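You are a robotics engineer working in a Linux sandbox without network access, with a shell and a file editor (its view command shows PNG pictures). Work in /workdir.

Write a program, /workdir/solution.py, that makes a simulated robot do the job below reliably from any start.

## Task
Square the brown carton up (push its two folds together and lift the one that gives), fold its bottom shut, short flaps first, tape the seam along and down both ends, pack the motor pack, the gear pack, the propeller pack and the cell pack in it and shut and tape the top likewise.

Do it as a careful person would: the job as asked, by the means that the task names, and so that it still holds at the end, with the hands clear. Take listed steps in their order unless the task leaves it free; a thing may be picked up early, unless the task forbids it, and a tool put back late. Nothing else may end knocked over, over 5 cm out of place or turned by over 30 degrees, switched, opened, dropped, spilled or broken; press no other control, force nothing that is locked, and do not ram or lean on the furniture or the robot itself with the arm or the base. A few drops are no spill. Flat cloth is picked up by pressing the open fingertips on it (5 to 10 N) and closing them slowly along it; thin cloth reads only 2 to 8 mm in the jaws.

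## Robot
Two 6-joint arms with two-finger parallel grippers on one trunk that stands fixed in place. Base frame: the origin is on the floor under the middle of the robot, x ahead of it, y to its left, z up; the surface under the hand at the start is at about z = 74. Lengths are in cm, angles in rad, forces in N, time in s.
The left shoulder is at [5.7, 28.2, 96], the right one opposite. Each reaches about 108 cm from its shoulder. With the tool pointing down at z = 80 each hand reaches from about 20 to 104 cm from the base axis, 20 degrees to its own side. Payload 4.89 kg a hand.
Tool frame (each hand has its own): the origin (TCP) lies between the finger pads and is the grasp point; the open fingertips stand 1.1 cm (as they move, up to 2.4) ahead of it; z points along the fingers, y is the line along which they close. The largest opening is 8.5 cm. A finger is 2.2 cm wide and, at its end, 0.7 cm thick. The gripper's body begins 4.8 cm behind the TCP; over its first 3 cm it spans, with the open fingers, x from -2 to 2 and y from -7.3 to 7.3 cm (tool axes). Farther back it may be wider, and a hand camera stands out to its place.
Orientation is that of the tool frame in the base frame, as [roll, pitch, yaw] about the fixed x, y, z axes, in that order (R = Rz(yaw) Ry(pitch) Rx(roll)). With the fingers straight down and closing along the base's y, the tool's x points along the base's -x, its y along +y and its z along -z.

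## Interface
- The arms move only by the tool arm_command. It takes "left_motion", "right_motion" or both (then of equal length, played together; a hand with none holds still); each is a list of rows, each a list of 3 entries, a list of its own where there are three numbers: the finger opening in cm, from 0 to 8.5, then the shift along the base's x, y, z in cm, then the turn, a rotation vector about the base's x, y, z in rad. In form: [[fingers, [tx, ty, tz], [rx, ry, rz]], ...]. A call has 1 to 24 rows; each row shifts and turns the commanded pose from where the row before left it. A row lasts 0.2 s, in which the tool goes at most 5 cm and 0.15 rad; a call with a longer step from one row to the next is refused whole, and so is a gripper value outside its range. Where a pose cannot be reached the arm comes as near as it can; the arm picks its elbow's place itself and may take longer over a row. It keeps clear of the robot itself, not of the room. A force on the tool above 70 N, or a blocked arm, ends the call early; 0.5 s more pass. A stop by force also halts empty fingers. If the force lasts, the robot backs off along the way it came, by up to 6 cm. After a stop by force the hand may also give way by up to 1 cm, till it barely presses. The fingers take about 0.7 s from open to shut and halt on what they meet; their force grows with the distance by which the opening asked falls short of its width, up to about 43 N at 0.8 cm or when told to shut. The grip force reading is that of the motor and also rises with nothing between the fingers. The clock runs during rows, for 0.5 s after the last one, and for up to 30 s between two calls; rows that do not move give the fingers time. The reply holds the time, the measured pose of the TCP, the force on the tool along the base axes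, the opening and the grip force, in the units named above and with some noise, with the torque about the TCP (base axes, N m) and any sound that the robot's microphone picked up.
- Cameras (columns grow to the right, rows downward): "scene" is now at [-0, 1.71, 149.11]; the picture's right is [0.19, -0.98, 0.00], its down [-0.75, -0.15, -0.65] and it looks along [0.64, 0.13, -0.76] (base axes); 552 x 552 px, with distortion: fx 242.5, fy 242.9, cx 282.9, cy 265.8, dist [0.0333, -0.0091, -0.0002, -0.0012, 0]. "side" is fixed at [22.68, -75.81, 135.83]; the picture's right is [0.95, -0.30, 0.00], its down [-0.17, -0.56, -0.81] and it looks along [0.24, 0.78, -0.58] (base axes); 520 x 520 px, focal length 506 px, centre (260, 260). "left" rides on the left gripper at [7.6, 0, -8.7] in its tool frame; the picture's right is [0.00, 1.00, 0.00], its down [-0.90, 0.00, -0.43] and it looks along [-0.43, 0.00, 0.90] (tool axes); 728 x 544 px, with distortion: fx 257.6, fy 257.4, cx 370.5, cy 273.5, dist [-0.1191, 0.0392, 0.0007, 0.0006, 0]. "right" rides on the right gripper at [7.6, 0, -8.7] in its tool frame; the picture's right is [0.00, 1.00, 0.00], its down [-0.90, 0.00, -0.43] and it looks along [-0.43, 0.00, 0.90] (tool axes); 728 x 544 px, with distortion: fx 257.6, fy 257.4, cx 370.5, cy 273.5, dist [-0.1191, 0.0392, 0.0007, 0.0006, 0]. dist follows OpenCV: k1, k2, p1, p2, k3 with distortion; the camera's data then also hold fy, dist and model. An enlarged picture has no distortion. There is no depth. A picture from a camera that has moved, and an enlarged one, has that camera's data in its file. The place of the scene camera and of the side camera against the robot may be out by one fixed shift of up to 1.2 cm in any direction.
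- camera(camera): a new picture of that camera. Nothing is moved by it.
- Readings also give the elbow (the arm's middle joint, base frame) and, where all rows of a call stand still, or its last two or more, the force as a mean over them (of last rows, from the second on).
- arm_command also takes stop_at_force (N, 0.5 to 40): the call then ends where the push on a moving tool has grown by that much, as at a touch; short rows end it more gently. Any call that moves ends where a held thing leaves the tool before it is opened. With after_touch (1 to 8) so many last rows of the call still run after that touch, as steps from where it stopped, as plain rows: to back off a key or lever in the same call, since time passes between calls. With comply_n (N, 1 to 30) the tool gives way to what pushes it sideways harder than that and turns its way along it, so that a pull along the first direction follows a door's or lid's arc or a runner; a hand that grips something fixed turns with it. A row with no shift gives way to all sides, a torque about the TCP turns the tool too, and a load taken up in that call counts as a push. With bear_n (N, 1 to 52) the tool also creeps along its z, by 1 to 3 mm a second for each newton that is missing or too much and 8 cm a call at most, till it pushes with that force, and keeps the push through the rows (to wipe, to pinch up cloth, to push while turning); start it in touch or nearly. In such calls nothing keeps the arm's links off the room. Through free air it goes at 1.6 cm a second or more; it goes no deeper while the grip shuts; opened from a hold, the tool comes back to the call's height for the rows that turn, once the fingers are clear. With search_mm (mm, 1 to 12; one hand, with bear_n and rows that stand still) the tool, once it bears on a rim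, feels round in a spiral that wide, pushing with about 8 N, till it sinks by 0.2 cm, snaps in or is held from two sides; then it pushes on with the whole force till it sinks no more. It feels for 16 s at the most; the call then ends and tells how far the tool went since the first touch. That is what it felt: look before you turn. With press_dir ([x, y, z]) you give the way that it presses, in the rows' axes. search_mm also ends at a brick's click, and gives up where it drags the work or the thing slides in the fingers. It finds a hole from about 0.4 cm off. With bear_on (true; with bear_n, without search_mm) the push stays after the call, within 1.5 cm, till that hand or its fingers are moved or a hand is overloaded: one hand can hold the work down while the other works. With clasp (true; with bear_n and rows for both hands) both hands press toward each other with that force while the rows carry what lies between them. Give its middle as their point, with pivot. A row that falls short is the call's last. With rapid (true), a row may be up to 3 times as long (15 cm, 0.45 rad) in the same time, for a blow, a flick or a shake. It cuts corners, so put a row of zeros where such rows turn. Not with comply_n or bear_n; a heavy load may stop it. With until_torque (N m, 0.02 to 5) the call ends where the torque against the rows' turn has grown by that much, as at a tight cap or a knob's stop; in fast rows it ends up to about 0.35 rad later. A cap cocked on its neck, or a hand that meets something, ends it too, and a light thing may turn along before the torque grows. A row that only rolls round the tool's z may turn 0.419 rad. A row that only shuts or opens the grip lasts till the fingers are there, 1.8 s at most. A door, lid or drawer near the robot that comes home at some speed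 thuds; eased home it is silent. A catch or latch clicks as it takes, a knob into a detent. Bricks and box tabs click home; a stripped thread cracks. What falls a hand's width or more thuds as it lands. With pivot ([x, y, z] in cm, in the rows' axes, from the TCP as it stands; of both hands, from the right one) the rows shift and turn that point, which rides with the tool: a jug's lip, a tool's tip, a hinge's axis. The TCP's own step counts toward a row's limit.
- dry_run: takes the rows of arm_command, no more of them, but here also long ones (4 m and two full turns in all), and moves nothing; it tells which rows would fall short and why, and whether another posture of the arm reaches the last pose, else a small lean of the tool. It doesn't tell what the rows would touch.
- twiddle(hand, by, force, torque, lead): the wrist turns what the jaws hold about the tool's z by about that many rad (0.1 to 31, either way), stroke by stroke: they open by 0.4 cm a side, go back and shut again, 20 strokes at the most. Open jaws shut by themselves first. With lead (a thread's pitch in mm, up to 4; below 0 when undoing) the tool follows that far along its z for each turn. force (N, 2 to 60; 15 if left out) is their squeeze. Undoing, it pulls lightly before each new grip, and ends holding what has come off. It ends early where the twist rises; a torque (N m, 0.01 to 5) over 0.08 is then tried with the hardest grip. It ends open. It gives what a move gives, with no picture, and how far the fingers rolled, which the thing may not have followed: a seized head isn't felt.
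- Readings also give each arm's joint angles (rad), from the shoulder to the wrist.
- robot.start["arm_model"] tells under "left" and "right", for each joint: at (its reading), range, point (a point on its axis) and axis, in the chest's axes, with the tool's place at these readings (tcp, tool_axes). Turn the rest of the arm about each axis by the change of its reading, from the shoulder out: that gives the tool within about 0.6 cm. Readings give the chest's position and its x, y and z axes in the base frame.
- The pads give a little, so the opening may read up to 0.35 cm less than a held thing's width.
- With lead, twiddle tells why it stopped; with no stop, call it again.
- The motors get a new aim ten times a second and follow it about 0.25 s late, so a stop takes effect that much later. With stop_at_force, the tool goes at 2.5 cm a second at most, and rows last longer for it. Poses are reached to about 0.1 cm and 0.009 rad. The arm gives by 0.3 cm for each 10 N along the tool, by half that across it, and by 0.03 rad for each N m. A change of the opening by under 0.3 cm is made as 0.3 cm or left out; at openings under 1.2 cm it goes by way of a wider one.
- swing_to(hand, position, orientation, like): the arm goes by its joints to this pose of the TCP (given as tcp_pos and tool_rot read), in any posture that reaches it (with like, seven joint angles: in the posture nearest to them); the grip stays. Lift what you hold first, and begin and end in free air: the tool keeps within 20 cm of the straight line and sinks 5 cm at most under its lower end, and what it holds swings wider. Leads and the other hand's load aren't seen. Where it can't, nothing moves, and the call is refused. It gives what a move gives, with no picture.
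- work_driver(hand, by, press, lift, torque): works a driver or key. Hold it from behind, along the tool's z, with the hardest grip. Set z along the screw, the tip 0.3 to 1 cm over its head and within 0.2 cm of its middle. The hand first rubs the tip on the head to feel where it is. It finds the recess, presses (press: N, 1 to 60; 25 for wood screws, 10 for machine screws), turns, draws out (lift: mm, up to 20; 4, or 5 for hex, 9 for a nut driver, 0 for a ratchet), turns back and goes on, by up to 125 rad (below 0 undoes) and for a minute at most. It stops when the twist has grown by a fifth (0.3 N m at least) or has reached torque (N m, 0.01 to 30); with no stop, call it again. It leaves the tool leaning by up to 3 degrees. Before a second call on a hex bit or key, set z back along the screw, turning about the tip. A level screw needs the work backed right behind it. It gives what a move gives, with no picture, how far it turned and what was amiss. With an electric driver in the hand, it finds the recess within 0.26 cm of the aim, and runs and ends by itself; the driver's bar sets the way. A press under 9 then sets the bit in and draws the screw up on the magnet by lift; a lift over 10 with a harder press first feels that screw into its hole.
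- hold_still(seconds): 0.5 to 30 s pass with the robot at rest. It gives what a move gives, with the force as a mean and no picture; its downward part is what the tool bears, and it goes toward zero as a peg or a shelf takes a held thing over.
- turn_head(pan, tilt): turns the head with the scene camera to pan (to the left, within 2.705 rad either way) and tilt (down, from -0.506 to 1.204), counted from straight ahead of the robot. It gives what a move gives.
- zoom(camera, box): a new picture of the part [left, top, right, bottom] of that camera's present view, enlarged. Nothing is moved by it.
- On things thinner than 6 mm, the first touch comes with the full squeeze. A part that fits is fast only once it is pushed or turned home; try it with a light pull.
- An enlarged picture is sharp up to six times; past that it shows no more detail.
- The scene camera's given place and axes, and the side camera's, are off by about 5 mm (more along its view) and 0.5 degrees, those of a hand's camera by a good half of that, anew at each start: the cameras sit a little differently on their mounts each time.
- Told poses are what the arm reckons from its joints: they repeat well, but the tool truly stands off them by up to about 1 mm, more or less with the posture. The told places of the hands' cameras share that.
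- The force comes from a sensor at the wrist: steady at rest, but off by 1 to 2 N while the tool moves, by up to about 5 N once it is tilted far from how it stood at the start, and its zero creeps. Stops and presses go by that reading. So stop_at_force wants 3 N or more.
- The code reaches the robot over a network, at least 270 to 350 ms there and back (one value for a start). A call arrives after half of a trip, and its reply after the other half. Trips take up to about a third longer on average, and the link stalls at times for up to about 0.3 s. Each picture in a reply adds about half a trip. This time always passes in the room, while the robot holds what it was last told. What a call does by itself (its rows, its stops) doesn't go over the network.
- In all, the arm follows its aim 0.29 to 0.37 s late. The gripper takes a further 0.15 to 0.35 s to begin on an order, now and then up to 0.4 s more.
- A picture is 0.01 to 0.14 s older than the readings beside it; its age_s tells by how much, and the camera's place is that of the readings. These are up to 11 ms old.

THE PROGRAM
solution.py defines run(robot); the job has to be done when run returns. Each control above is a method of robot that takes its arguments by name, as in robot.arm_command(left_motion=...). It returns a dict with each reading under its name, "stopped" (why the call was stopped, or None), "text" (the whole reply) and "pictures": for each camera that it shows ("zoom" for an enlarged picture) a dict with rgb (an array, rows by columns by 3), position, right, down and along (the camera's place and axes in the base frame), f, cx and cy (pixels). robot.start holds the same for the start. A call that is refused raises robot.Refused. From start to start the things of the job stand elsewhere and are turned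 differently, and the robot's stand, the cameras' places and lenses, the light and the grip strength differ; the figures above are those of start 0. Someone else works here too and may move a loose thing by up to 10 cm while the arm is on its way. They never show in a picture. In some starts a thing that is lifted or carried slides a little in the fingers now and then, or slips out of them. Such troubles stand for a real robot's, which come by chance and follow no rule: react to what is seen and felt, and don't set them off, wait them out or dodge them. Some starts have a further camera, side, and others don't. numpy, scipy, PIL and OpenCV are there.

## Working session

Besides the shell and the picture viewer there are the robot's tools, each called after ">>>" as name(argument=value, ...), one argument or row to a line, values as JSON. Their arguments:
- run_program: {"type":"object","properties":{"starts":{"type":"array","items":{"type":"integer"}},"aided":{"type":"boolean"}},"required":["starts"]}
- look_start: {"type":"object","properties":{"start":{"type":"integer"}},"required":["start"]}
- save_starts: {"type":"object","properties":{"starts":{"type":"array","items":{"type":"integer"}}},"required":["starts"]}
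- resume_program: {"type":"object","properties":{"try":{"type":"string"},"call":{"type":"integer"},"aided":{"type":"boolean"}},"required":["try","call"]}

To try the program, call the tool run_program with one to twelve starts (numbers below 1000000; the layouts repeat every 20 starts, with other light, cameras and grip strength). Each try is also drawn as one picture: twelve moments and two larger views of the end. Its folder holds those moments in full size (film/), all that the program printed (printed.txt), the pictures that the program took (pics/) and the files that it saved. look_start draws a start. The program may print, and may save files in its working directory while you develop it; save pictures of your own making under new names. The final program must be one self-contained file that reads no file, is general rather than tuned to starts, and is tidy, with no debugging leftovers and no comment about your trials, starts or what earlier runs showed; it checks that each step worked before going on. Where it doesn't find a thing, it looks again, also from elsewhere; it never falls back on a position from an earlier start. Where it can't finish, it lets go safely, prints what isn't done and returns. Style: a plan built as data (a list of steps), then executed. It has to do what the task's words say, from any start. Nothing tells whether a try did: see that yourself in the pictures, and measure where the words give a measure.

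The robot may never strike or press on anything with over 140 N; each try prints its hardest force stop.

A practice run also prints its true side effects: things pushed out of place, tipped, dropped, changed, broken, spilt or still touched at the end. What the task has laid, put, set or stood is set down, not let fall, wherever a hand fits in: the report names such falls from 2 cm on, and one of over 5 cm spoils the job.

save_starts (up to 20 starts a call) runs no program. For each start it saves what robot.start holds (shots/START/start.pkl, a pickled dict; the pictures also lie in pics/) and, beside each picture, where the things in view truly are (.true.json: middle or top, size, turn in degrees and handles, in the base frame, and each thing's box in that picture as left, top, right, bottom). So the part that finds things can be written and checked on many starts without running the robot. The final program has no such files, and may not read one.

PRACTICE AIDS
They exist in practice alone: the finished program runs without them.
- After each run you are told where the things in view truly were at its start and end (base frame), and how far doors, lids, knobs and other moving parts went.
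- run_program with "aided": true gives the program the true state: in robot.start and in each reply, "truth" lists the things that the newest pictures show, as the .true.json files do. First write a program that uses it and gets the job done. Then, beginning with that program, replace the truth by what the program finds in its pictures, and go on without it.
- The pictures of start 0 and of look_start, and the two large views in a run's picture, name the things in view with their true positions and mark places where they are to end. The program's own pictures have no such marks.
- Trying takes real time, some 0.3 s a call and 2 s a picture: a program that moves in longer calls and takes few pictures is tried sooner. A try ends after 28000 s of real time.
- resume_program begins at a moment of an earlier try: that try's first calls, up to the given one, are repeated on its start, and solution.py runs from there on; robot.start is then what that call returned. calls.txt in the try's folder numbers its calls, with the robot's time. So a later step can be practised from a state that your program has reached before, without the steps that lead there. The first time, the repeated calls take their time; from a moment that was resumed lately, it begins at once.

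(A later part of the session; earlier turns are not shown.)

```bash
cd /workdir && awk '/^#14 /{f=1} /^#15 /{f=0} f' runs/070_start20/printed.txt | cut -c1-190; echo ......; awk '/^#35 /{f=1} f' runs/070_start20/printed.txt | cut -c1-190; ls runs/070_start20 | head -30
```

```text
#14 put the tape gun back after the bottom @204 513s
  search standing_way [  0. -15.] room -7.5 at 1
  206 grasp slide 0.0 turn -0.6 fit 0.68 err [0.0 -0.0 -0.1]
  208 526s slipping:2225 r8 l[-0.7 -0.9 -0.8] R[-0.0 -0.7 -2.0]w2.21 STOP row 5 (right hand): the force on the tool changed
  211 see_thing tape gun [50.6 -58.0 12.7] fit 0.31 err [-0.7 -0.4 0.0] 3 tilt 0/0
  212 snap F[ 0.22  7.98 12.1 ] B[-0.49 -7.44 12.1 ] L[10.51  0.15 12.1 ] R[-10.87   0.34  12.1 ] dyaw -0.4 bbf=90 bw=92 fbf=90 lbf=90 lw=88 rbf=90 rw=88
Could not put the tape gun back after the bottom: there is no room to take the tape gun where it lies.
#14 put the tape gun back after the bottom @214 536s
  215 see_thing tape gun [51.1 -57.4 10.4] fit 0.36 err [-0.0 -0.1 0.0] 0 tilt 0/0
  216 snap F[ 0.22  7.98 12.1 ] B[-0.49 -7.44 12.1 ] L[10.51  0.15 12.1 ] R[-10.87   0.34  12.1 ] dyaw -0.4 bbf=90 bw=92 fbf=90 lbf=90 lw=88 rbf=90 rw=88
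Could not put the tape gun back after the bottom: there is no room to take the tape gun where it lies.
#14 put the tape gun back after the bottom @218 542s
  219 see_thing tape gun [51.0 -57.5 10.6] fit 0.34 err [-0.2 -0.2 0.0] 1 tilt 0/0
  220 snap F[ 0.22  7.98 12.1 ] B[-0.49 -7.44 12.1 ] L[10.51  0.15 12.1 ] R[-10.87   0.34  12.1 ] dyaw -0.4 bbf=90 bw=92 fbf=90 lbf=90 lw=88 rbf=90 rw=88
Could not put the tape gun back after the bottom: there is no room to take the tape gun where it lies.
#14 put the tape gun back after the bottom @222 549s
  223 see_thing tape gun [51.0 -57.5 10.8] fit 0.33
  224 snap F[ 0.22  7.98 12.1 ] B[-0.49 -7.44 12.1 ] L[10.51  0.15 12.1 ] R[-10.87   0.34  12.1 ] dyaw -0.4 bbf=90 bw=92 fbf=90 lbf=90 lw=88 rbf=90 rw=88
Could not put the tape gun back after the bottom: there is no room to take the tape gun where it lies.
#14 put the tape gun back after the bottom @226 556s
  227 see_thing tape gun [51.0 -57.6 10.6] fit 0.27
  229 fallen tape gun views 1 reach 14 [50.8 -57.6 74.5] up [0.0 -0.1 1.0] fit 0.31
  234 fallen tape gun views 2 reach 4 [51.1 -57.4 74.0] up [0.0 0.0 1.0] fit 0.31 err [-0.1 -0.0 0.0] 1 tilt 0/0
  234 search_for tape gun [51.0 -57.5 10.2] fit 0.37 err [-0.1 -0.2 0.0] 0 tilt 0/0
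  235 snap F[ 0.22  7.98 12.1 ] B[-0.49 -7.44 12.1 ] L[10.51  0.15 12.1 ] R[-10.87   0.34  12.1 ] dyaw -0.4 bbf=90 bw=92 fbf=90 lbf=90 lw=88 rbf=90 rw=88
Could not put the tape gun back after the bottom: there is no room to take the tape gun where it lies.
......
#35 put the tape gun back after the top @492 1197s
  search standing_way [  0. -15.] room -7.5 at 1
  495 SLIP in travel hand at [ 57.53 -57.82  99.01]
  497 grasp slide -0.8 turn -3.5 fit 0.12 err [6.2 -0.9 -0.5]
  499 1215s slipping:2225 r8 l[-1.6 -0.9 -0.7] R[-1.1 0.7 1.4]w2.21 STOP row 4 (right hand): the force on the tool changed
  502 see_thing tape gun [54.5 -57.2 14.4] fit 0.39 err [-1.3 -0.4 0.0] 0 tilt 0/0
  504 fallen tape gun views 1 reach 14 [55.3 -56.2 73.9] up [0.0 0.0 1.0] fit 0.35 err [-0.3 -0.2 0.1] -4 tilt 1/0
  512 fallen tape gun views 2 reach 4 [55.9 -56.8 74.0] up [-0.0 -0.0 1.0] fit 0.36 err [0.0 0.1 0.0] 1 tilt 0/0
  512 search_for tape gun [55.9 -56.8 14.8] fit 0.41 err [0.0 0.1 0.0] 1 tilt 0/0
  513 snap F[ 0.17 -7.58  4.7 ] B[-0.23  7.79  4.7 ] L[10.63 -0.01  4.7 ] R[-10.66   0.13   4.7 ] dyaw -0.3 bbf=90 btf=90 bw=92 ftf=90 lbf=90 ltf=90 lw=88 rbf=90 rtf=90 rw=88
Could not put the tape gun back after the top: there is no room to take the tape gun where it lies.
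  515 1267s slipping:2225 r7 l[-1.6 -1.5 -0.9] R[-1.5 1.9 2.2]w8.51 STOP row 2 (right hand): the arm was blocked (hand on 
#35 put the tape gun back after the top @515 1267s
  516 see_thing tape gun [55.5 -57.1 12.7] fit 0.43
  517 snap F[ 0.17 -7.58  4.7 ] B[-0.23  7.79  4.7 ] L[10.63 -0.01  4.7 ] R[-10.66   0.13   4.7 ] dyaw -0.3 bbf=90 btf=90 bw=92 ftf=90 lbf=90 ltf=90 lw=88 rbf=90 rtf=90 rw=88
Could not put the tape gun back after the top: there is no room to take the tape gun where it lies.
  519 1272s slipping:2225 r7 l[-1.3 -1.2 -0.7] R[-2.1 1.8 2.8]w8.51 STOP row 5 (right hand): the arm was blocked; the comm
#35 put the tape gun back after the top @519 1272s
  520 see_thing tape gun [55.9 -57.0 13.4] fit 0.46
  521 snap F[ 0.17 -7.58  4.7 ] B[-0.23  7.79  4.7 ] L[10.63 -0.01  4.7 ] R[-10.66   0.13   4.7 ] dyaw -0.3 bbf=90 btf=90 bw=92 ftf=90 lbf=90 ltf=90 lw=88 rbf=90 rtf=90 rw=88
Could not put the tape gun back after the top: there is no room to take the tape gun where it lies.
  523 1278s slipping:2225 r7 l[-1.7 -1.2 -0.8] R[-1.2 2.0 3.4]w8.51 STOP row 3 (right hand): the arm was blocked; the comm
#35 put the tape gun back after the top @523 1278s
  524 see_thing tape gun [55.9 -57.0 14.0] fit 0.46
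  525 snap F[ 0.17 -7.58  4.7 ] B[-0.23  7.79  4.7 ] L[10.63 -0.01  4.7 ] R[-10.66   0.13   4.7 ] dyaw -0.3 bbf=90 btf=90 bw=92 ftf=90 lbf=90 ltf=90 lw=88 rbf=90 rtf=90 rw=88
Could not put the tape gun back after the top: there is no room to take the tape gun where it lies.
  527 1284s slipping:2225 r7 l[-1.5 -1.2 -0.9] R[-1.7 1.6 2.2]w8.51 STOP row 6 (right hand): the arm was blocked; the comm
#35 put the tape gun back after the top @527 1284s
  528 see_thing tape gun [56.0 -57.1 14.4] fit 0.46
  529 snap F[ 0.17 -7.58  4.7 ] B[-0.23  7.79  4.7 ] L[10.63 -0.01  4.7 ] R[-10.66   0.13   4.7 ] dyaw -0.3 bbf=90 btf=90 bw=92 ftf=90 lbf=90 ltf=90 lw=88 rbf=90 rtf=90 rw=88
Could not put the tape gun back after the top: there is no room to take the tape gun where it lies.
  531 1289s slipping:2225 r7 l[-1.5 -1.2 -0.6] R[-1.3 2.5 2.4]w8.51 STOP row 3 (right hand): the arm was blocked; the comm
  534 1293s slipping:2225 r7 L[-1.7 -0.9 -0.8]w7.60 R[-1.8 1.2 3.3]w8.51 STOP row 3 (right hand): the arm was blocked; the comm
#36 check the top's tape @534 1293s
  537 carton 3,4 moved [0.1 -0.3 -0.3] fit 0.46 err [0.1 -0.4 -0.0] bbf=90 btf=90 bw=92 fbf=90 ftf=90 lbf=90 ltf=90 lw=88 rbf=90 rtf=90 rw=88
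  539 carton 3,4 moved [-0.3 0.1 -0.7] fit 0.37 err [-0.3 -0.0 -0.3] bbf=90 btf=90 bw=92 fbf=90 ftf=90 lbf=90 ltf=90 lw=88 rbf=90 rtf=90 rw=88
#37 slide the tray back if it was moved @539 1310s
#38 take the hands clear @539 1310s
Not done: put the tape gun back after the bottom; put the tape gun back after the top.
END @540 1316s
                                                                                                                                                                                              
calls.txt
film
film.png
pics
printed.txt
see009.pkl
see019.pkl
see034.pkl
see044.pkl
see055.pkl
see070.pkl
see083.pkl
see086.pkl
see100.pkl
see105.pkl
see115.pkl
see120.pkl
see124.pkl
see135.pkl
see137.pkl
see142.pkl
see145.pkl
see211.pkl
see215.pkl
see219.pkl
see223.pkl
see227.pkl
see229.pkl
see234.pkl
see243.pkl
```

```bash
cd /workdir && cat src/b_sight.py
```

```text
# ------------------------------------------------------------------ sight

DIRECTIONS = 12
COLOURS = ("brown", "other", "pale", "dark", "grey", "red", "orange", "green", "blue")
WOOD = vec(0.80, 0.68, 0.50)
AJAR = 0.5    # an end of the carton whose flaps have been bent and have sprung back part way


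def ramp(value, low, high):
    return np.clip((value - low) / (high - low), 0, 1)


def colour_maps(rgb):
    """How well each pixel fits each of COLOURS, with the table's wood as the reference colour."""
    hue, sat, value = cv2.split(cv2.cvtColor(rgb, cv2.COLOR_RGB2HSV))
    wood = (abs(hue - 33) < 14) & (abs(sat - 0.4) < 0.24) & (value > 0.45)
    if wood.mean() > 0.03:
        rgb = rgb * (WOOD / np.median(rgb[wood], 0)).astype(np.float32)
    hue, sat, value = cv2.split(cv2.cvtColor(rgb, cv2.COLOR_RGB2HSV))

    def near(middle, width):
        return ramp(abs((hue - middle + 180) % 360 - 180), width + 6, width)

    brown = near(34, 11) * ramp(sat, 0.18, 0.27) * ramp(sat, 0.72, 0.6) * ramp(value, 0.42, 0.56)
    lit = ramp(value, 0.12, 0.22)
    return [brown, 1 - brown, ramp(sat, 0.3, 0.18) * ramp(value, 0.55, 0.7), ramp(sat, 0.4, 0.25) * ramp(value, 0.7, 0.5),
            ramp(sat, 0.36, 0.22) * lit, near(355, 15) * ramp(sat, 0.2, 0.45) * lit, near(27, 10) * ramp(sat, 0.52, 0.68) * lit,
            near(145, 32) * ramp(sat, 0.08, 0.3) * lit, near(218, 18) * ramp(sat, 0.2, 0.45) * lit]


def edge_maps(rgb):
    """The strength of edges, from 0 to 1, for each direction in which they may run."""
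    shade = np.log(cv2.GaussianBlur(rgb, (0, 0), 1.0) + 0.06)
    shade += 1.5 * (shade - shade.mean(-1, keepdims=True))
    gx, gy = cv2.Sobel(shade, -1, 1, 0), cv2.Sobel(shade, -1, 0, 1)
    xx, xy, yy = dot(gx, gx), dot(gx, gy), dot(gy, gy)
    noise = 3 * np.median(np.sqrt(xx + yy)) + 0.05
    maps = []
    for angle in np.arange(DIRECTIONS) * 180 / DIRECTIONS:
        along = np.abs(xx * cos(angle) ** 2 + yy * sin(angle) ** 2 + xy * sin(2 * angle))
        strength = np.maximum(0, np.sqrt(np.abs(xx + yy - along)) - 1.5 * np.sqrt(along))
        maps.append(strength / (strength + noise))
    return maps


def gripper_hulls(pose, opening):
    """Corners of the parts of a gripper that stand in its own camera's view."""
    inner, tip = opening / 2 - 0.25, finger_reach(opening) + 0.3
    finger = [(x, inner + y, tip - z) for x in (-1.4, 1.4) for y, z in ((0, 0), (1.2, 0), (0, 4.6), (2.6, 4.6))]
    links = [(x, y, z) for x in (-2.2, 2.2)
             for y, z in ((inner, tip - 4), (inner + 2.6, tip - 4.6), (7.2, -7), (7.2, -9), (0.3, -8))]
    body = [(x, y, z) for x in (-3.9, 3.9) for y in (-3.9, 3.9) for z in (-5.3, -10)]
    return [carried(pose, np.array(part) * (1, side, 1)) for part in (finger, links, body) for side in (1, -1)]


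class View:
    """A picture without distortion, and what may be read from it beside the robot's balls and hulls."""

    def __init__(self, picture, balls=(), hulls=()):
        self.position = np.array(picture["position"], float)
        self.axes = np.array([picture[name] for name in ("right", "down", "along")], float)
        self.f, self.cx, self.cy = picture["f"], picture["cx"], picture["cy"]
        rgb = np.ascontiguousarray(picture["rgb"])
        if picture.get("dist") is not None:
            ideal, real = (np.array([[self.f, 0, self.cx], [0, fy, self.cy], [0, 0, 1]])
                           for fy in (self.f, picture.get("fy", self.f)))
            rgb = cv2.undistort(rgb, real, np.array(picture["dist"], float), None, ideal)
        self.rgb = rgb.astype(np.float32) / 255
        self.filled = cv2.erode((rgb.max(-1) > 0).astype(np.uint8), np.ones((5, 5)), borderValue=0)
        self.open = self.filled.copy()
        for points in hulls:
            cv2.fillConvexPoly(self.open, cv2.convexHull(self.pixels(points).astype(np.int32)), 0)
        for *centre, radius in balls:
            right, down, depth = self.axes @ (centre - self.position)
            if depth > 2 * radius:
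                middle = int(self.cx + self.f * right / depth), int(self.cy + self.f * down / depth)
                cv2.circle(self.open, middle, int(self.f * radius / depth), 0, -1)
        self.edges, self.colours = edge_maps(self.rgb), colour_maps(self.rgb)

    def pixels(self, points):
        local = (points - self.position) @ self.axes.T
        return self.f * local[..., :2] / np.maximum(local[..., 2:], 1) + (self.cx, self.cy)

    def shades(self, points):
        """At each point, how much more red than blue there is and the log of the brightness; NaN out of view."""
        red, green, blue = cv2.split(cv2.blur(self.rgb, (3, 3)))
        u, v = self.pixels(points).astype(np.float32).T[:, None]
        return np.array([cv2.remap(np.where(self.open, shade, np.float32("nan")), u, v, cv2.INTER_NEAREST, borderValue=math.nan)[0]
                         for shade in ((red - blue) / (red + blue + 0.05), np.log(red + green + blue + 0.1))])

    def sheet(self, slack):
        """All maps, one below the other, widened by so many pixels. What is usual counts as zero."""
        edges, colours = self.edges, self.colours
        if slack >= 1:
            kernel = np.ones((2 * int(slack) + 1,) * 2)
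            edges = [cv2.GaussianBlur(cv2.dilate(m, kernel), (0, 0), slack / 2) for m in edges]
            colours = [cv2.GaussianBlur(m, (0, 0), slack / 2) for m in colours]
        wide = (int(30 + 8 * slack),) * 2
        return np.vstack([1.5 * (m - cv2.blur(m, wide)) - 0.1 for m in edges] + [m - 0.5 for m in colours]).astype(np.float32)


class Look:
    """How a thing looks: marks on its edges and coloured patches, in its own frame, true within the slack."""

    def __init__(self, slack=0.0, by_area=False):
        self.marks, self.slack, self.by_area = np.zeros((0, 14), np.float32), slack, by_area

    @property
    def points(self):
        return self.marks[:, :3]

    def add(self, points, tangents, faces, kind, weight):
        rows = np.zeros((len(points), 14), np.float32)
        rows[:, :3], rows[:, 3:6], rows[:, 6:12], rows[:, 12], rows[:, 13] = \
            points, tangents, np.ravel(faces), kind, weight / len(points)
        self.marks = np.vstack([self.marks, rows])
        return self

    def line(self, start, end, weight=1.0, faces=(Z, Z), count=8):
        start, end = vec(*start), vec(*end)
        points = start + np.outer((np.arange(count) + 0.5) / count, end - start)
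        return self.add(points, unit(end - start), faces, -1, weight)

    def outline(self, corners, weight=1.0, count=8):
        for start, end in zip(corners, corners[1:] + corners[:1]):
            self.line(start, end, weight, count=count)
        return self

    def circle(self, middle, radius, weight=1.0, face=Z):
        return self.add(ring(middle, radius), cross(Z, ring((0, 0, 0), 1)), (face, face), -1, weight)

    def box(self, length, width, bottom, top, x=0.0, rest=1.0, weight=1.0, count=8):
        """The edges of a box, of which the top ones weigh most. Each shows where one of its two faces does."""
        corners = [vec(*corner) + X * x for corner in corners_of(length, width, 0)]
        low, high, normals = Z * bottom, Z * top, [X, Y, -X, -Y]
        for i, normal in enumerate(normals):
            start, end = corners[i], corners[(i + 1) % 4]
            self.line(start + high, end + high, weight, (normal, Z), count)
            self.line(start + low, end + low, rest, (normal, -Z), count)
            self.line(start + low, start + high, rest * min(1, (top - bottom) / width), (normal, normals[i - 1]), count)
        return self

    def placed(self, frame):
        self.marks[:, :12] = (self.marks[:, :12].reshape(-1, 3) @ frame[:3, :3].T).reshape(-1, 12)
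        self.marks[:, :3] += frame[:3, 3]
        return self

    def patch(self, colour, points, weight=1.0, face=Z):
        return self.add(np.array(points, float), X, (face, face), COLOURS.index(colour), weight)

    def evidence(self, view, sheet, poses):
        """For each pose: how well the marks in view fit, and their weight."""
        turns, origins, axes = (part.astype(np.float32) for part in (poses[:, :3, :3], poses[:, :3, 3] - view.position, view.axes))
        points, tangents, face, other_face = np.split(self.marks[:, :12].T, 4)
        x, y, depth = (axes @ turns @ points + (origins @ axes.T)[:, :, None]).transpose(1, 0, 2)
        tx, ty, tz = (axes @ turns @ tangents).transpose(1, 0, 2)
        x, y = x / np.maximum(depth, 1), y / np.maximum(depth, 1)
        direction = np.rint(np.arctan2(ty - y * tz, tx - x * tz) * (DIRECTIONS / np.pi)).astype(np.int32) % DIRECTIONS
        layer = np.where(self.marks[:, 12] < 0, direction, DIRECTIONS + self.marks[:, 12])
        height, width = view.open.shape
        u, v = np.clip(view.cx + view.f * x, 0, width - 1), np.clip(view.cy + view.f * y, 0, height - 1)
        eye = -(origins[:, None] @ turns)[:, 0]
        facing = np.maximum(*(eye @ normal - (points * normal).sum(0) for normal in (face, other_face))) / np.maximum(depth, 1)
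        weights = self.marks[:, 13] * ((facing > 0.1) & (depth > 1) & (view.open[v.astype(np.int32), u.astype(np.int32)] > 0))
        if self.by_area:
            weights *= 3 * np.minimum(facing, 1)
        values = cv2.remap(sheet, u.astype(np.float32), (v + layer * height).astype(np.float32), cv2.INTER_LINEAR)
        return np.array([(values * weights).sum(1), weights.sum(1)])

    def rank(self, views, poses, slack, share):
        """The order of the poses by the evidence of all views, forgiving so many cm, and the fit of the first.

        A fit is above 0 for a likeness. It is less where not even this share of the marks is in view.
        """
        total = np.zeros((2, len(poses)))
        middle = carried(poses.mean(0), self.points.mean(0))
        for view in views:
            sheet = view.sheet(min(max(slack, self.slack) * view.f / np.linalg.norm(middle - view.position), 20))
            for i in range(0, len(poses), 4000):
                total[:, i:i + 4000] += self.evidence(view, sheet, poses[i:i + 4000])
        order = np.argsort(-total[0])
        return order, total[0, order[0]] / max(total[1, order[0]], share * self.marks[:, 13].sum())

    def find(self, views, around, reach, swing, step, rise=0.0, share=0.5):
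        """The best pose within a level reach, a rise and a swing about the vertical from another, and its fit."""
        radius = np.linalg.norm(self.marks[:, :2], axis=1).mean()
        cell = vec(step, step, step, min(15.0, math.degrees(step / radius)))
        counts = np.ceil(vec(reach, reach, rise, swing) / cell)
        spots = lattice(*counts) * cell
        for keep in (60, 30, 12, 6, 4, 3, 2, 1):
            poses = about(around[:3, 3], poses_at(spots)) @ around
            order, fit = self.rank(views, poses, cell[0] / 2, share)
            if cell[0] < 0.06 or keep == 1:
                return poses[order[0]], fit
            cell /= 2
            spots = np.unique((spots[order[:keep], None] + lattice(*2 * np.sign(counts)) * cell).reshape(-1, 4).round(4), axis=0)

    def find_fallen(self, views, around, reach, rests, bodies):
        """The same for a thing that lies about as in one of its rests, turned any way, perhaps on something."""
        rng, middle = np.random.default_rng(0), self.points.mean(0)
        radius = np.linalg.norm(self.points - middle, axis=1).mean()
        spots = place(*around[:2], 0) @ poses_at(lattice(*np.ceil(vec(reach, reach, 0, 24) / 2)) * (2, 2, 0, 15))
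        poses = np.concatenate([spots @ shift(z=0.2 - ((self.points - middle) @ rest[2, :3]).min()) @ rest @ shift(*-middle)
                                for rest in rests])
        for spread in 1.2 * 0.8 ** np.arange(14):
            free = distance_to(bodies, poses[:, :3, :3] @ middle + poses[:, :3, 3]) > 0.5
            poses = poses[free] if free.any() else poses
            order, fit = self.rank(views, poses, spread, 0.25)
            best = poses[order[:int(10 + 150 * spread ** 2)]]
            poses = np.repeat(best, 6000 // len(best), 0)
            centres = poses[:, :3, :3] @ middle
            turns = Rotation.from_rotvec(rng.normal(0, 0.7 * spread / radius, centres.shape))
            poses[:, :3, :3] = turns.as_matrix() @ poses[:, :3, :3]
            poses[:, :3, 3] += centres - turns.apply(centres) + rng.normal(0, 0.6 * spread, centres.shape)
            lowest = (poses[:, 2, :3] @ self.points.T).min(1) + poses[:, 2, 3] - TABLE
            poses[:, 2, 3] -= np.where(lowest < spread + 0.2, lowest, 0)
            poses = np.concatenate([best, poses])
        return best[0], fit


def poses_at(spots):
    """Level poses from rows of x, y, z and yaw."""
    poses = np.tile(np.eye(4), (len(spots), 1, 1))
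    poses[:, :3, :3], poses[:, :3, 3] = Rotation.from_rotvec(np.outer(spots[:, 3], Z), degrees=True).as_matrix(), spots[:, :3]
    return poses


def lattice(*counts):
    return np.stack(np.meshgrid(*(np.arange(-n, n + 1) for n in counts)), -1).reshape(-1, len(counts))


def ring(middle, radius, count=16):
    return vec(*middle) + radius * np.array([[cos(a), sin(a), 0] for a in np.arange(count) * 360 / count])


def grid(xs, ys, z):
    return [(x, y, z) for x in xs for y in ys]


def corners_of(length, width, z):
    return [(sx * length / 2, sy * width / 2, z) for sx, sy in ((1, -1), (1, 1), (-1, 1), (-1, -1))]


def fingertips_look(opening):
    """In the tool's frame, as the hand's own camera sees them."""
    look, tip, behind = Look(), finger_reach(opening) - 0.2, (-Z, -Z)
    for inner, outer in ((opening / 2, opening / 2 + 0.7), (-opening / 2, -opening / 2 - 0.7)):
        look.line((1.1, inner, tip), (1.1, outer, tip), 1, behind, 4).line((1.1, outer, tip), (1.1, outer, tip - 1), 0.5, behind)
        look.line((-1.1, inner, tip), (1.1, inner, tip), 1, behind).line((-1.1, inner, tip), (-1.1, inner, tip - 3), 1, behind)
    return look


def flat_carton_look():
    """Its x points from the fold that gives to the fold that stays; the slots lie nearer to that one."""
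    look = Look().line((18, -12, 0.7), (18, 12, 0.7), 1.5).line((-18, -12, 1.25), (-18, 12, 1.25), 1.5)
    for side in (1, -1):
        look.line((-18, side * 12.1, 1.25), (3, side * 12.1, 1.25)).line((3, side * 12, 1.25), (18, side * 12, 0.7))
        look.line((3, side * 5, 1.25), (3, side * 12, 1.25), count=4)
        look.line((-18, side * 4.4, 1.25), (3, side * 4.4, 1.25), 0.7).line((3, side * 4.1, 1.25), (18, side * 4.1, 0.7), 0.7)
    return look.patch("brown", grid((-16, -6, 6, 16), (-10, 0, 10), 1) + grid((-20, 20), (-10, 0, 10), 0), 4)


def carton_look(stages, bends=(0, 0, 0)):
    """With the bottom toward +y and the top toward -y. Each end has 0, 1 or 2 pairs of flaps folded.

    At an end that is AJAR, the short flaps, the first long one and the second have these bends.
    """
    look = Look(0.1)
    for side in (1, -1):
        x, z = side * X, side * Z
        for other in (1, -1):
            look.line((side * 10.7, -4.4, other * 7.7), (side * 10.7, 4.4, other * 7.7), 1.2, (x, other * Z))
        for end, stage in zip((1, -1), stages):
            def short_edge(out, at, weight, face):
                look.line((side * out, end * at, -7), (side * out, end * at, 7), weight, (x, face))

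            def long_edge(out, at, weight, face):
                look.line((-10.3, end * at, side * out), (10.3, end * at, side * out), weight, (z, face), 12)

            short, long = (bends[0], bends[1 if side == end else 2]) if stage == AJAR else (0, 0)
            if stage < 1:
                out, at = 10.8 - 7.5 * sin(short), 4.2 + 7.5 * cos(short)
                short_edge(10.85, 4.2, 0.5, x)
                short_edge(out, at, 1, end * Y)
                for across in (7.15, -7.15):
                    look.line((side * 10.85, end * 4.5, across), (side * out, end * at, across), 0.6, (x, x), 5)
            else:
                short_edge(10.65, 4.4 + 0.15 * stage, 1, end * Y if stage == 2 else x)
            if stage < 2:
                out, at = 7.8 - 7.5 * sin(long), 4.55 + 7.5 * cos(long)
                long_edge(7.85, 4.55, 0.6, z)
                long_edge(out, at, 1.3, end * Y)
                for along in (10.4, -10.4):
                    look.line((along, end * 4.8, side * 7.85), (along, end * at, side * out), 0.6, (z, z), 5)
            else:
                long_edge(7.75, 4.8, 1.5, end * Y)
                for across, weight in ((0.1, 0.5), (2.4, 0.6)):    # the seam, or the tape's edge
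                    look.line((-10.3, end * 4.9, side * across), (10.3, end * 4.9, side * across), weight, (end * Y,) * 2, 12)
                look.patch("brown", [(side * 7, end * 4.9, across) for across in (-5.5, 5.5)], 0.6, end * Y)
        look.patch("brown", grid((-8, -3, 3, 8), (-3, 3), side * 7.85), 1, z)
    return look


def tray_look():
    look = Look().outline(corners_of(19, 25, 1.4))
    look.patch("dark", grid((-8.3, 8.3), (-11, -5, 0, 5, 11), 0.8) + grid((-4, 0, 4), (-11.5, 11.5), 0.8), 3)
    return look.patch("brown", grid((-12, 12), (-10, 0, 10), 0) + grid((-6, 6), (-15, 15), 0), 3)


def leaflet_look():
    """Its origin is the middle of its front edge, and its x points to its back."""
    look = Look().outline([(0, -21, 0), (0, 21, 0), (13.4, 21, 26.5), (13.4, -21, 26.5)])
    look.patch("pale", [(13.4 * k, y, 26.5 * k) for k in (0.04, 0.44, 0.85) for y in (-20, -10, 0, 10, 20)], 3)
    return look.patch("brown", grid((-2,), (-18, -9, 0, 9, 18), 0), 2)


def table_edge_look():
    """Its origin lies on the table's edge, and its x points onto the table."""
    look, along = Look().line((0, -35, 0), (0, 35, 0), count=15), range(-35, 36, 5)
    return look.patch("brown", grid((2, 5, 10), along, 0), 1.5).patch("other", grid((-4, -8), along, 0))


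def gun_look():
    """Its origin lies under the handle, and its x points to the nose."""
    hub = (13.05, 2.65, 5.8)
    look = Look().circle(hub, 3.5, 2).circle(hub, 5.3).box(13, 2.2, 1.4, 4.4, 0.6, 0.5, 0.5)
    look.patch("blue", ring(hub, 2.4)).patch("orange", ring(hub, 4.5))
    return look.patch("blue", grid(np.linspace(-5, 5, 8), (0,), 3.5), 2)


def fallen_gun_look():
    """From any side. A bare metal plate hides most of the roll from below."""
    look, hub = gun_look(), vec(13.05, 2.65, 0)
    for face, out in ((Y, 1.1), (-Y, 1.1), (-Z, 1.5)):
        look.patch("blue", [vec(x, 0, 2.9) + face * out for x in np.linspace(-5, 5, 8)], 2, face)
    for face in ring((0, 0, 0), 1, 12):
        look.patch("orange", [hub + 5.3 * face + Z * z for z in (1.5, 3, 4.5)], 0.3, face)
        look.add(hub + 5.3 * face + np.outer((0.5, 5.6), Z), cross(Z, face), (face, face), -1, 0.2)
    look.patch("blue", ring(hub + Z * 0.5, 2.6)[2:7], 0.8, -Z).patch("other", grid((7, 10, 13, 16), (-0.5, 2), 0), 1.5, -Z)
    for radius, first, last in ((3.5, 2, 7), (5.3, 0, 8)):
        look.add(ring(hub + Z * 0.5, radius)[first:last], cross(Z, ring((0, 0, 0), 1))[first:last], (-Z, -Z), -1, 0.8)
    plate = [vec(x, y, 0) for x, y in ((5.4, 4), (5.4, -1.3), (19, -3.1), (23.6, -4.4), (24.2, -3.4), (16.3, 3.9))]
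    for start, end in zip(plate, plate[1:] + plate[:1]):
        look.line(start, end, np.linalg.norm(end - start) / 10, (-Z, unit(cross(end - start, Z))), 6)
    look.line((18.5, 3.2, 5.4), (21.5, -2.1, 5.4), 0.6).line((24.75, -3.35, 0.6), (24.75, -3.35, 5.4), 0.6, (Y, -Y))
    return look.circle((23.55, -3.35, 5.6), 1.2, 0.6)


def grasp_seen(view, tool, grasp):
    """The hand's pose in the frame of the gun that it holds, from the outline of the blue handle, and the fit.

    Since the given grasp, the gun may have slid along its handle and turned about the pads.
    """
    normals = unit(np.array([point for point in lattice(2, 2, 2) if abs(point).max() == 2], float))
    handle = np.sign(normals + 1e-9) * (6.15, 0.75, 1.15) + 0.35 * normals + (0.6, 0, 2.9)
    red, _, blue = cv2.split(view.rgb)

    def grasp_at(slide, turn, aside):
        return shift(-slide, -aside) @ about(grasp[:3, 3], spin("y", -turn)) @ grasp

    def fit(seat, slopes):
        pixels = view.pixels(carried(tool @ np.linalg.inv(grasp_at(*seat)), handle))
        hull = cv2.convexHull(pixels.astype(np.float32))[:, 0]
        hull = np.vstack([hull, hull[:1]])
        gone = np.append(0, np.linalg.norm(np.diff(hull, axis=0), axis=1).cumsum())
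        u, v = (np.interp(np.linspace(0, gone[-1], 161), gone, side).astype(np.float32) for side in hull.T)
        inward = unit(np.stack([-np.gradient(v), np.gradient(u)], -1))
        return np.tanh(dot(cv2.remap(slopes, u[None], v[None], cv2.INTER_LINEAR)[0], inward)).mean() * gone[-1] / 850

    cell = vec(0.2, 1.2, 0.1)
    seats = lattice(10, 8, 0) * cell + (0.8, 6, 0)
    for blur in (6, 3, 2, 1.5):
        blueness = cv2.GaussianBlur((blue - red) / (blue + red + 0.1), (0, 0), blur)
        slopes = np.dstack(np.gradient(blueness)[::-1]) * view.filled[..., None] * np.float32(blur / 0.06)
        fits = np.array([fit(seat, slopes) - 0.01 * abs(seat[0]) for seat in seats])
        best, cell = seats[np.argsort(-fits)[:3]], cell / 2
        seats = np.unique((best[:, None] + lattice(2, 2, 2) * cell).reshape(-1, 3).round(4), axis=0)
    return grasp_at(*best[0, :2], 0), fits.max()


def pack_look(colour, size):
    """Its origin is its middle. White labels cover most of its top and of its long sides."""
    half = size / 2
    look = Look(by_area=True).box(*size[:2], -half[2], half[2], rest=1, count=6)
    for face in (X, -X, Y, -Y, Z, -Z):
        points = np.array([point for point in lattice(3, 3, 3) / 3 if point @ face == 1])
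        inside = np.sort(abs(points))[:, 1] < 1 if face[1] or face[2] > 0 else np.zeros(len(points), bool)
        for kind, part in ((colour, points[~inside]), ("grey", points[inside & (abs(points[:, 1]) != 2 / 3)])):
            if len(part):
                look.patch(kind, part * (half - 0.15) + 0.15 * face, len(part) / (2 * half @ abs(face)) * 0.5, face)
    return look


GUN = "tape gun"
PACKS = {"motor pack": "red", "gear pack": "blue", "propeller pack": "green", "cell pack": "orange"}
SIZES = {"motor pack": vec(7.5, 4.8, 3.0), "gear pack": vec(8.5, 5.2, 2.6), "propeller pack": vec(8.0, 5.5, 2.4),
         "cell pack": vec(6.2, 5.2, 3.2), GUN: vec(13, 2.2, 3)}    # of the gun, its handle's
LOOKS = {GUN: gun_look(), "tray": tray_look(), **{name: pack_look(colour, SIZES[name]) for name, colour in PACKS.items()}}
FALLEN_LOOKS = {**LOOKS, GUN: fallen_gun_look()}
PACK_RESTS = [shift(), shift(z=3), spin("x", 180), spin("x", 90), spin("y", 90)]
GUN_RESTS = [shift(), spin("x", 180), spin("y", -20) @ spin("x", -90), spin("y", -7) @ spin("x", 90)]
```

```bash
cd /workdir && awk '/^#12 /{f=1} /^#14 /{f=0} f' runs/070_start20/printed.txt | cut -c1-190; echo; echo ======21; awk '/^#14 /{f=1} /^#15 /{f=0} f' runs/070_start21/printed.txt | cut -c1-190; echo ......; awk '/^#28 /{f=1} f' runs/070_start21/printed.txt | cut -c1-190 | grep -v snap
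```

```text
#12 take the tape gun for the bottom @83 210s
  86 see_thing tape gun [34.3 -49.3 -9.5] fit 0.47 err [-0.5 -0.0 0.0] -1 tilt 0/0
  91 grasp slide 0.3 turn -0.9 fit 0.94 err [0.0 0.1 -0.0]
  94 SLIP in take_gun hand at [ 41.75 -51.21  93.8 ]
  96 snap F[ 0.18  7.86 12.1 ] B[-0.33 -7.57 12.1 ] L[10.66  0.2  12.1 ] R[-10.72   0.12  12.1 ] dyaw 0.3 bbf=90 bw=93 fbf=89 lbf=90 lw=87 rbf=90 rw=87
Could not take the tape gun for the bottom: what the right hand held has slipped out.
#10 have the tape gun at hand while holding the bottom @98 246s
  100 fallen tape gun views 1 reach 14 [27.4 -58.1 74.2] up [-0.0 -0.0 1.0] fit 0.49 err [-0.1 -0.2 0.1] 1 tilt 1/0
  105 fallen tape gun views 2 reach 4 [27.5 -57.8 74.0] up [0.0 0.0 1.0] fit 0.38
  105 search_for tape gun [27.5 -57.8 2.8] fit 0.40
  search taping_grasp [  8.   0. -17.] room -1.1 at 1
  search standing_way [  0. -15.] room -1.1 at 1
  search drag [ 14.   2. 173.  -8.] room 2.3 at 5
  109 294s slipping:2225 r24 l[-0.2 0.4 5.4] R[-1.0 -0.0 0.1]w0.00 STOP row 10 (right hand): the force on the tool change
  115 fallen tape gun views 1 reach 14 [41.3 -56.2 74.5] up [0.0 -0.1 1.0] fit 0.28 err [-0.2 -0.1 0.3] -1 tilt 7/0
  120 fallen tape gun views 2 reach 4 [41.6 -56.1 74.0] up [0.0 0.0 1.0] fit 0.25
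  120 search_for tape gun [41.5 -56.0 3.7] fit 0.33
  124 see_thing tape gun [41.4 -55.9 3.1] fit 0.40 err [-0.1 -0.0 0.0] 0 tilt 0/0
  132 375s slipping:2225 r13 l[0.4 -0.4 4.5] R[-1.3 0.0 -2.2]w2.21 STOP row 9 (right hand): the force on the tool changed
  135 see_thing tape gun [51.4 -56.6 8.1] fit 0.45 err [-0.0 -0.1 0.0] 0 tilt 0/0
#11 see where the bottom's seam lies @135 378s
  137 carton 1,2 moved [-0.0 0.1 0.9] fit 0.29 err [0.1 -0.1 0.6] bbf=86 bw=92 fbf=84 lbf=90 lw=88 rbf=90 rw=88
  142 carton 1,2 moved [-0.0 0.1 0.7] fit 0.26 err [0.1 -0.1 0.4] bbf=86 btf=5 bw=92 fbf=84 lbf=90 lw=88 rbf=90 rw=88
#12 take the tape gun for the bottom @142 402s
  145 see_thing tape gun [51.1 -57.3 10.8] fit 0.35 err [-0.5 -0.4 0.0] 3 tilt 0/0
  150 grasp slide 0.8 turn -0.6 fit 0.69 err [-0.1 0.0 -0.1]
#13 tape the bottom @152 429s
  155 grasp slide 0.0 turn 0.4 fit 0.72 err [-0.1 0.0 -0.1]
  168 455s slipping:2225 r3 l[-0.6 -0.5 11.1] R[6.1 -0.3 -4.1]w2.21 heard: rip
  169 457s slipping:2225 r3 l[-0.6 -0.6 12.3] R[6.7 -0.5 -4.1]w2.21 heard: rip
  170 458s slipping:2225 r3 l[-1.4 -0.6 12.1] R[6.2 -0.6 -3.2]w2.21 heard: rip
  177 468s slipping:2225 r1 l[0.1 0.4 8.4] R[3.0 -0.3 4.3]w2.21 heard: rip
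  179 470s slipping:2225 r3 l[0.4 -0.0 8.3] R[1.9 -0.4 5.4]w2.21 heard: rip
  180 472s slipping:2225 r2 l[0.5 -0.3 8.0] R[3.1 -0.3 6.0]w2.21 heard: rip
  181 474s slipping:2225 r7 L[-0.3 -1.2 -0.3]w6.00 r[2.1 -0.1 -2.4] STOP row 3 (left hand): the held thing left the tool; 
  187 482s slipping:2225 r5 l[-0.2 -0.4 6.7] R[3.4 0.3 9.0]w2.21 heard: rip
  188 484s slipping:2225 r5 l[0.2 -0.9 6.5] R[2.8 0.1 4.2]w2.21 heard: rip
  189 486s slipping:2225 r5 l[-0.1 -1.0 6.3] R[1.6 -0.1 5.3]w2.21 heard: rip
  190 488s slipping:2225 r5 l[-0.0 -1.3 6.1] R[1.8 0.4 7.7]w2.21 heard: rip
  191 491s slipping:2225 r7 l[-0.4 -0.8 6.6] R[1.5 0.3 3.4]w2.21 heard: rip
  192 493s slipping:2225 r7 l[-0.0 -0.9 6.4] R[1.2 0.5 2.9]w2.21 heard: rip
  196 500s slipping:2225 r2 l[0.0 -1.0 12.2] R[-4.3 0.8 0.2]w2.21 heard: rip
  198 503s slipping:2225 r2 l[0.4 -0.9 12.6] R[-4.8 0.3 -0.1]w2.21 heard: rip
  199 504s slipping:2225 r2 l[0.3 -0.8 12.6] R[-4.2 0.4 0.5]w2.21 heard: rip
  202 509s slipping:2225 r3 l[-0.1 -1.4 12.0] R[-2.1 -0.0 -2.8]w2.21 heard: snap

======21
#14 put the tape gun back after the bottom @136 325s
  138 grasp slide 0.0 turn 0.3 fit 0.52 err [0.0 0.0 0.2]
  141 SLIP in lay_gun_down hand at [ 49.28 -50.97  90.  ]
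  143 snap F[ 0.02  7.98 12.1 ] B[-0.35 -7.36 12.1 ] L[10.53  0.48 12.1 ] R[-10.85   0.15  12.1 ] dyaw 1.1 bbf=90 bw=92 fbf=90 lbf=90 lw=88 rbf=90 rw=88
Could not put the tape gun back after the bottom: what the right hand held has slipped out.
#14 put the tape gun back after the bottom @145 342s
  146 see_thing tape gun [52.8 -53.1 175.7] fit 0.02 err [2.3 2.3 9.8] 163 tilt 173/90
  148 fallen tape gun views 1 reach 14 [34.0 -57.3 78.1] up [0.4 -0.9 -0.2] fit 0.32 err [1.9 0.1 1.2] -1 tilt 102/90
  153 fallen tape gun views 2 reach 4 [32.5 -58.3 77.5] up [0.4 -0.9 -0.1] fit 0.23 err [-0.1 -0.1 0.7] 3 tilt 94/90
  153 search_for tape gun [31.2 -56.0 23.9] fit -0.01 err [-1.8 2.4 -1.5] 11 tilt 0/90
  search drag [ 14.  -5. 174.   4.] room -1.3 at 7
  154 snap F[ 0.02  7.98 12.1 ] B[-0.35 -7.36 12.1 ] L[10.53  0.48 12.1 ] R[-10.85   0.15  12.1 ] dyaw 1.1 bbf=90 bw=92 fbf=90 lbf=90 lw=88 rbf=90 rw=88
Could not put the tape gun back after the bottom: the hand cannot get at the gun's handle.
#14 put the tape gun back after the bottom @156 383s
  157 see_thing tape gun [33.9 -57.8 17.3] fit 0.28 err [1.1 0.7 0.7] 4 tilt 94/90
  search drag [ 14.  -3. 177.   5.] room 0.0 at 7
  162 406s slipping:2225 r24 l[-2.1 0.1 -1.8] R[0.2 0.1 0.0]w0.00 STOP row 3 (right hand): the force on the tool changed
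  168 fallen tape gun views 1 reach 14 [37.5 -58.4 77.2] up [0.4 -0.9 -0.0] fit 0.39 err [0.1 0.3 0.0] 1 tilt 91/90
  173 fallen tape gun views 2 reach 4 [37.4 -58.4 77.1] up [0.4 -0.9 0.0] fit 0.38 err [0.0 0.1 0.1] -0 tilt 89/90
  173 search_for tape gun [37.9 -56.1 11.4] fit 0.07 err [0.7 1.3 -2.0] 0 tilt 0/90
  174 snap F[ 0.02  7.98 12.1 ] B[-0.35 -7.36 12.1 ] L[10.53  0.48 12.1 ] R[-10.85   0.15  12.1 ] dyaw 1.1 bbf=90 bw=92 fbf=90 lbf=90 lw=88 rbf=90 rw=88
Could not put the tape gun back after the bottom: there is no room to take the tape gun where it lies.
#14 put the tape gun back after the bottom @176 455s
  177 see_thing tape gun [37.5 -58.3 10.6] fit 0.32 err [0.1 0.2 0.1] -0 tilt 89/90
  search drag [ 14.  -4. 165.   4.] room 3.8 at 7
  182 479s slipping:2225 r24 l[-1.5 0.6 -1.5] R[0.2 0.8 0.9]w0.00 STOP row 5 (right hand): the force on the tool changed
  189 fallen tape gun views 1 reach 14 [51.4 -62.8 77.9] up [0.4 -0.9 -0.1] fit 0.44 err [0.2 -0.1 0.3] 0 tilt 98/90
  194 fallen tape gun views 2 reach 4 [51.4 -62.7 77.4] up [0.4 -0.9 -0.1] fit 0.37 err [0.1 -0.1 0.3] -1 tilt 93/90
  194 search_for tape gun [51.0 -60.4 8.2] fit 0.07 err [0.0 0.8 -2.0] -3 tilt 0/90
  198 see_thing tape gun [51.5 -62.8 10.7] fit 0.25 err [0.2 -0.1 0.3] -0 tilt 93/90
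  206 563s slipping:2225 r4 l[-1.5 0.1 -1.8] R[-1.0 -1.7 -4.7]w3.40 STOP row 3 (right hand): the arm was blocked; the comm
  207 snap F[ 0.02  7.98 12.1 ] B[-0.35 -7.36 12.1 ] L[10.53  0.48 12.1 ] R[-10.85   0.15  12.1 ] dyaw 1.1 bbf=90 bw=92 fbf=90 lbf=90 lw=88 rbf=90 rw=88
Could not put the tape gun back after the bottom: a move was stopped in row 3 (right hand): the arm was blocked; the commanded pose is now the measured one.
  208 565s slipping:2225 r7 l[-1.9 0.4 -1.7] R[-1.7 -1.3 -5.0]w3.40 STOP row 3 (right hand): the arm was blocked (forearm 
#14 put the tape gun back after the bottom @208 565s
  211 579s slipping:2225 r24 l[-1.2 1.2 -0.7] R[-0.2 0.2 -2.7]w3.40 STOP row 11 (right hand): the force on the tool change
  214 see_thing tape gun [49.8 -62.3 5.9] fit 0.13 err [2.7 0.7 6.3] -0 tilt 93/90
  217 fallen tape gun views 1 reach 14 [47.1 -62.9 77.6] up [0.4 -0.9 -0.1] fit 0.44 err [0.1 -0.1 0.3] -1 tilt 96/90
  222 fallen tape gun views 2 reach 4 [47.1 -62.9 77.4] up [0.3 -0.9 -0.0] fit 0.35 err [0.1 -0.1 0.1] -1 tilt 92/90
  222 search_for tape gun [46.9 -60.6 3.5] fit 0.08 err [0.0 0.9 -2.0] -2 tilt 0/90
  226 see_thing tape gun [46.9 -63.0 5.1] fit 0.28 err [-0.1 -0.1 0.1] -1 tilt 92/90
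  231 snap F[ 0.02  7.98 12.1 ] B[-0.35 -7.36 12.1 ] L[10.53  0.48 12.1 ] R[-10.85   0.15  12.1 ] dyaw 1.1 bbf=90 bw=92 fbf=90 lbf=90 lw=88 rbf=90 rw=88
Could not put the tape gun back after the bottom: the fingers did not close on the tape gun.
......
#28 have the tape gun at hand for the top @409 1138s
  411 fallen tape gun views 1 reach 14 [47.0 -62.1 77.6] up [0.4 -0.9 -0.1] fit 0.42
  416 fallen tape gun views 2 reach 4 [47.1 -62.2 77.5] up [0.3 -0.9 -0.0] fit 0.35 err [0.2 -0.1 0.1] -1 tilt 92/90
  416 search_for tape gun [47.6 -59.9 3.6] fit 0.07 err [0.7 1.3 -2.0] 1 tilt 0/90
  search taping_grasp [  9.  -1. -14.] room -9.6 at 3
  420 see_thing tape gun [46.8 -62.2 2.7] fit 0.28 err [-0.1 -0.0 0.1] -0 tilt 92/90
Could not have the tape gun at hand for the top: the fingers did not close on the tape gun.
#28 have the tape gun at hand for the top @428 1211s
  432 fallen tape gun views 1 reach 14 [47.0 -61.4 77.5] up [0.4 -0.9 -0.1] fit 0.45 err [0.1 -0.1 0.2] 0 tilt 95/90
  437 fallen tape gun views 2 reach 4 [46.9 -61.4 77.4] up [0.4 -0.9 -0.1] fit 0.35 err [0.1 -0.1 0.2] -1 tilt 94/90
  437 search_for tape gun [47.0 -59.1 -9.0] fit 0.08 err [0.3 -0.5 -2.0] -10 tilt 0/90
  search taping_grasp [  8.  -0. -10.] room -9.6 at 3
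  441 see_thing tape gun [46.8 -61.6 0.9] fit 0.26 err [-0.1 -0.2 0.2] -0 tilt 94/90
Could not have the tape gun at hand for the top: the fingers did not close on the tape gun.
#28 have the tape gun at hand for the top @449 1290s
  453 fallen tape gun views 1 reach 14 [46.9 -60.7 77.6] up [0.4 -0.9 -0.1] fit 0.42 err [0.0 -0.0 0.4] -0 tilt 95/90
  458 fallen tape gun views 2 reach 4 [46.9 -60.7 77.5] up [0.4 -0.9 -0.1] fit 0.35 err [0.1 -0.1 0.2] -1 tilt 94/90
  458 search_for tape gun [47.1 -58.4 -10.8] fit 0.08 err [0.3 -0.4 -2.0] -10 tilt 0/90
  search taping_grasp [  8.   0. -17.] room -9.0 at 3
  462 see_thing tape gun [46.6 -60.8 -1.6] fit 0.27 err [-0.2 -0.2 0.2] -1 tilt 94/90
Could not have the tape gun at hand for the top: the fingers did not close on the tape gun.
#28 have the tape gun at hand for the top @470 1367s
  474 fallen tape gun views 1 reach 14 [48.9 -66.6 78.4] up [0.4 -0.9 -0.3] fit 0.40 err [0.3 -0.4 0.5] -0 tilt 105/90
  479 fallen tape gun views 2 reach 4 [49.2 -66.5 77.3] up [0.4 -0.9 -0.0] fit 0.36 err [0.2 -0.0 0.3] -1 tilt 92/90
  479 search_for tape gun [48.7 -64.2 12.3] fit 0.08 err [0.8 -0.1 -2.0] -10 tilt 0/90
  search taping_grasp [  8.   4. -34.] room -9.8 at 3
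  483 see_thing tape gun [49.3 -66.6 21.6] fit 0.28 err [0.2 -0.1 0.3] -0 tilt 92/90
  491 1448s slipping:2225 r13 l[-1.9 -0.3 -2.0] R[-2.7 -3.1 0.7]w3.40 STOP row 6 (right hand): the force on the tool changed
  493 1453s slipping:2225 r4 l[-0.6 0.2 -1.2] R[-2.9 -2.0 -2.2]w6.08 STOP row 2 (right hand): the arm was blocked (forearm 
Could not have the tape gun at hand for the top: a move was stopped in row 2 (right hand): the arm was blocked (forearm on something outside); the commanded pose is now the measured one.
#28 have the tape gun at hand for the top @497 1457s
  501 see_thing tape gun [56.1 -53.7 22.0] fit 0.13 err [-0.9 1.1 3.9] -1 tilt 26/0
  503 fallen tape gun views 1 reach 14 [56.8 -54.1 74.3] up [0.1 -0.2 1.0] fit 0.24 err [-0.0 -0.2 0.5] -2 tilt 10/0
  508 fallen tape gun views 2 reach 4 [56.8 -54.2 74.0] up [0.0 0.0 1.0] fit 0.27 err [0.0 -0.1 0.0] 2 tilt 0/0
  508 search_for tape gun [56.6 -53.9 23.3] fit 0.38 err [-0.1 -0.0 0.0] 0 tilt 0/0
  510 see_thing tape gun [56.7 -54.0 23.5] fit 0.35 err [-0.0 -0.1 0.0] 1 tilt 0/0
  518 1534s slipping:2225 r13 l[-2.0 -0.0 -1.2] R[-0.4 0.0 -1.0]w2.20 STOP row 9 (right hand): the force on the tool changed
  521 see_thing tape gun [57.8 -56.2 6.6] fit 0.40 err [-0.0 -0.1 0.0] 1 tilt 0/0
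#29 fold the top's short flaps @521 1538s
  524 carton 3,2 moved [0.3 0.1 -0.2] fit 0.46 err [0.1 0.0 0.4] bbf=90 bw=92 fbf=90 lbf=90 lw=88 rbf=90 rw=88
#30 fold the top's long flaps @536 1569s
  539 carton 3,3 moved [-0.2 -0.0 0.2] fit 0.44 err [-0.1 0.1 0.6] bbf=90 bw=92 fbf=90 ftf=-5 lbf=90 ltf=94 lw=88 rbf=90 rtf=94
#31 have the tape gun at hand while holding the top @549 1602s
#32 see where the top's seam lies @549 1602s
  551 carton 3,4 moved [0.0 -0.3 0.8] fit 0.39 err [-0.0 0.0 0.4] bbf=90 btf=90 bw=92 fbf=90 ftf=90 lbf=90 ltf=90 rbf=90 rtf=90 rw=88
#33 take the tape gun for the top @551 1602s
  554 see_thing tape gun [57.6 -56.1 6.8] fit 0.38 err [-0.2 -0.0 0.0] 1 tilt 0/0
  559 grasp slide 0.2 turn 0.6 fit 0.64 err [-0.1 0.0 0.0]
#34 tape the top @561 1632s
  562 1637s slipping:2220 r21 l[-1.0 2.9 8.8] R[-0.9 -0.3 0.4]w3.25 heard: thud
  564 SLIP in travel hand at [ 64.96 -17.91 107.77]
Could not tape the top: what the right hand held has slipped out.
#31 have the tape gun at hand while holding the top @567 1645s
  570 fallen tape gun views 1 reach 14 [62.8 4.3 80.0] up [0.3 -0.7 -0.6] fit 0.27
  577 fallen tape gun views 2 reach 4 [62.9 4.5 79.7] up [0.3 -0.6 -0.7] fit 0.42
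  577 search_for tape gun [65.1 5.3 -50.0] fit 0.08
  search taping_grasp [ 8.  2. 25.] room -32.3 at 0
  search drag [-14.   7. 116.   2.] room -3.2 at 5
Could not have the tape gun at hand while holding the top: the hand cannot get at the gun's handle.
#28 have the tape gun at hand for the top @581 1701s
  search taping_grasp [ 8.  2. 25.] room -32.3 at 0
  search drag [ -4.  -4. 184.  -7.] room -3.7 at 5
Could not have the tape gun at hand for the top: the hand cannot get at the gun's handle.
Not done: put the tape gun back after the bottom; have the tape gun at hand for the top; fold the top's short flaps; fold the top's long flaps; have the tape gun at hand while holding the to
END @588 1713s
                                                                                                                                                                                              
```

```bash
cd /workdir && ls runs/070_start21/pics | tail -8; ls runs/070_start21/film; sed -n 200,210p runs/070_start21/calls.txt | cut -c1-250; ls runs/070_start20/pics | tail -22
```

```text
632_right.json
632_right.png
635_right.json
635_right.png
636_zoom.json
636_zoom.png
640_zoom.json
640_zoom.png
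00_0s.png
01_61s.png
02_119s.png
03_178s.png
04_261s.png
05_404s.png
06_563s.png
07_871s.png
08_1030s.png
09_1205s.png
10_1491s.png
11_1713s.png
200 546.0 s arm_command
201 549.0 s arm_command
202 550.8 s arm_command
203 553.6 s arm_command
204 559.5 s arm_command
205 561.3 s arm_command
206 562.6 s arm_command
207 563.1 s zoom
208 564.6 s arm_command
209 570.1 s arm_command
210 576.0 s arm_command
565_zoom.json
565_zoom.png
568_right.json
568_right.png
569_zoom.json
569_zoom.png
572_right.json
572_right.png
573_zoom.json
573_zoom.png
576_right.json
576_right.png
577_zoom.json
577_zoom.png
580_right.json
580_right.png
581_zoom.json
581_zoom.png
590_left.json
590_left.png
592_right.json
592_right.png
```

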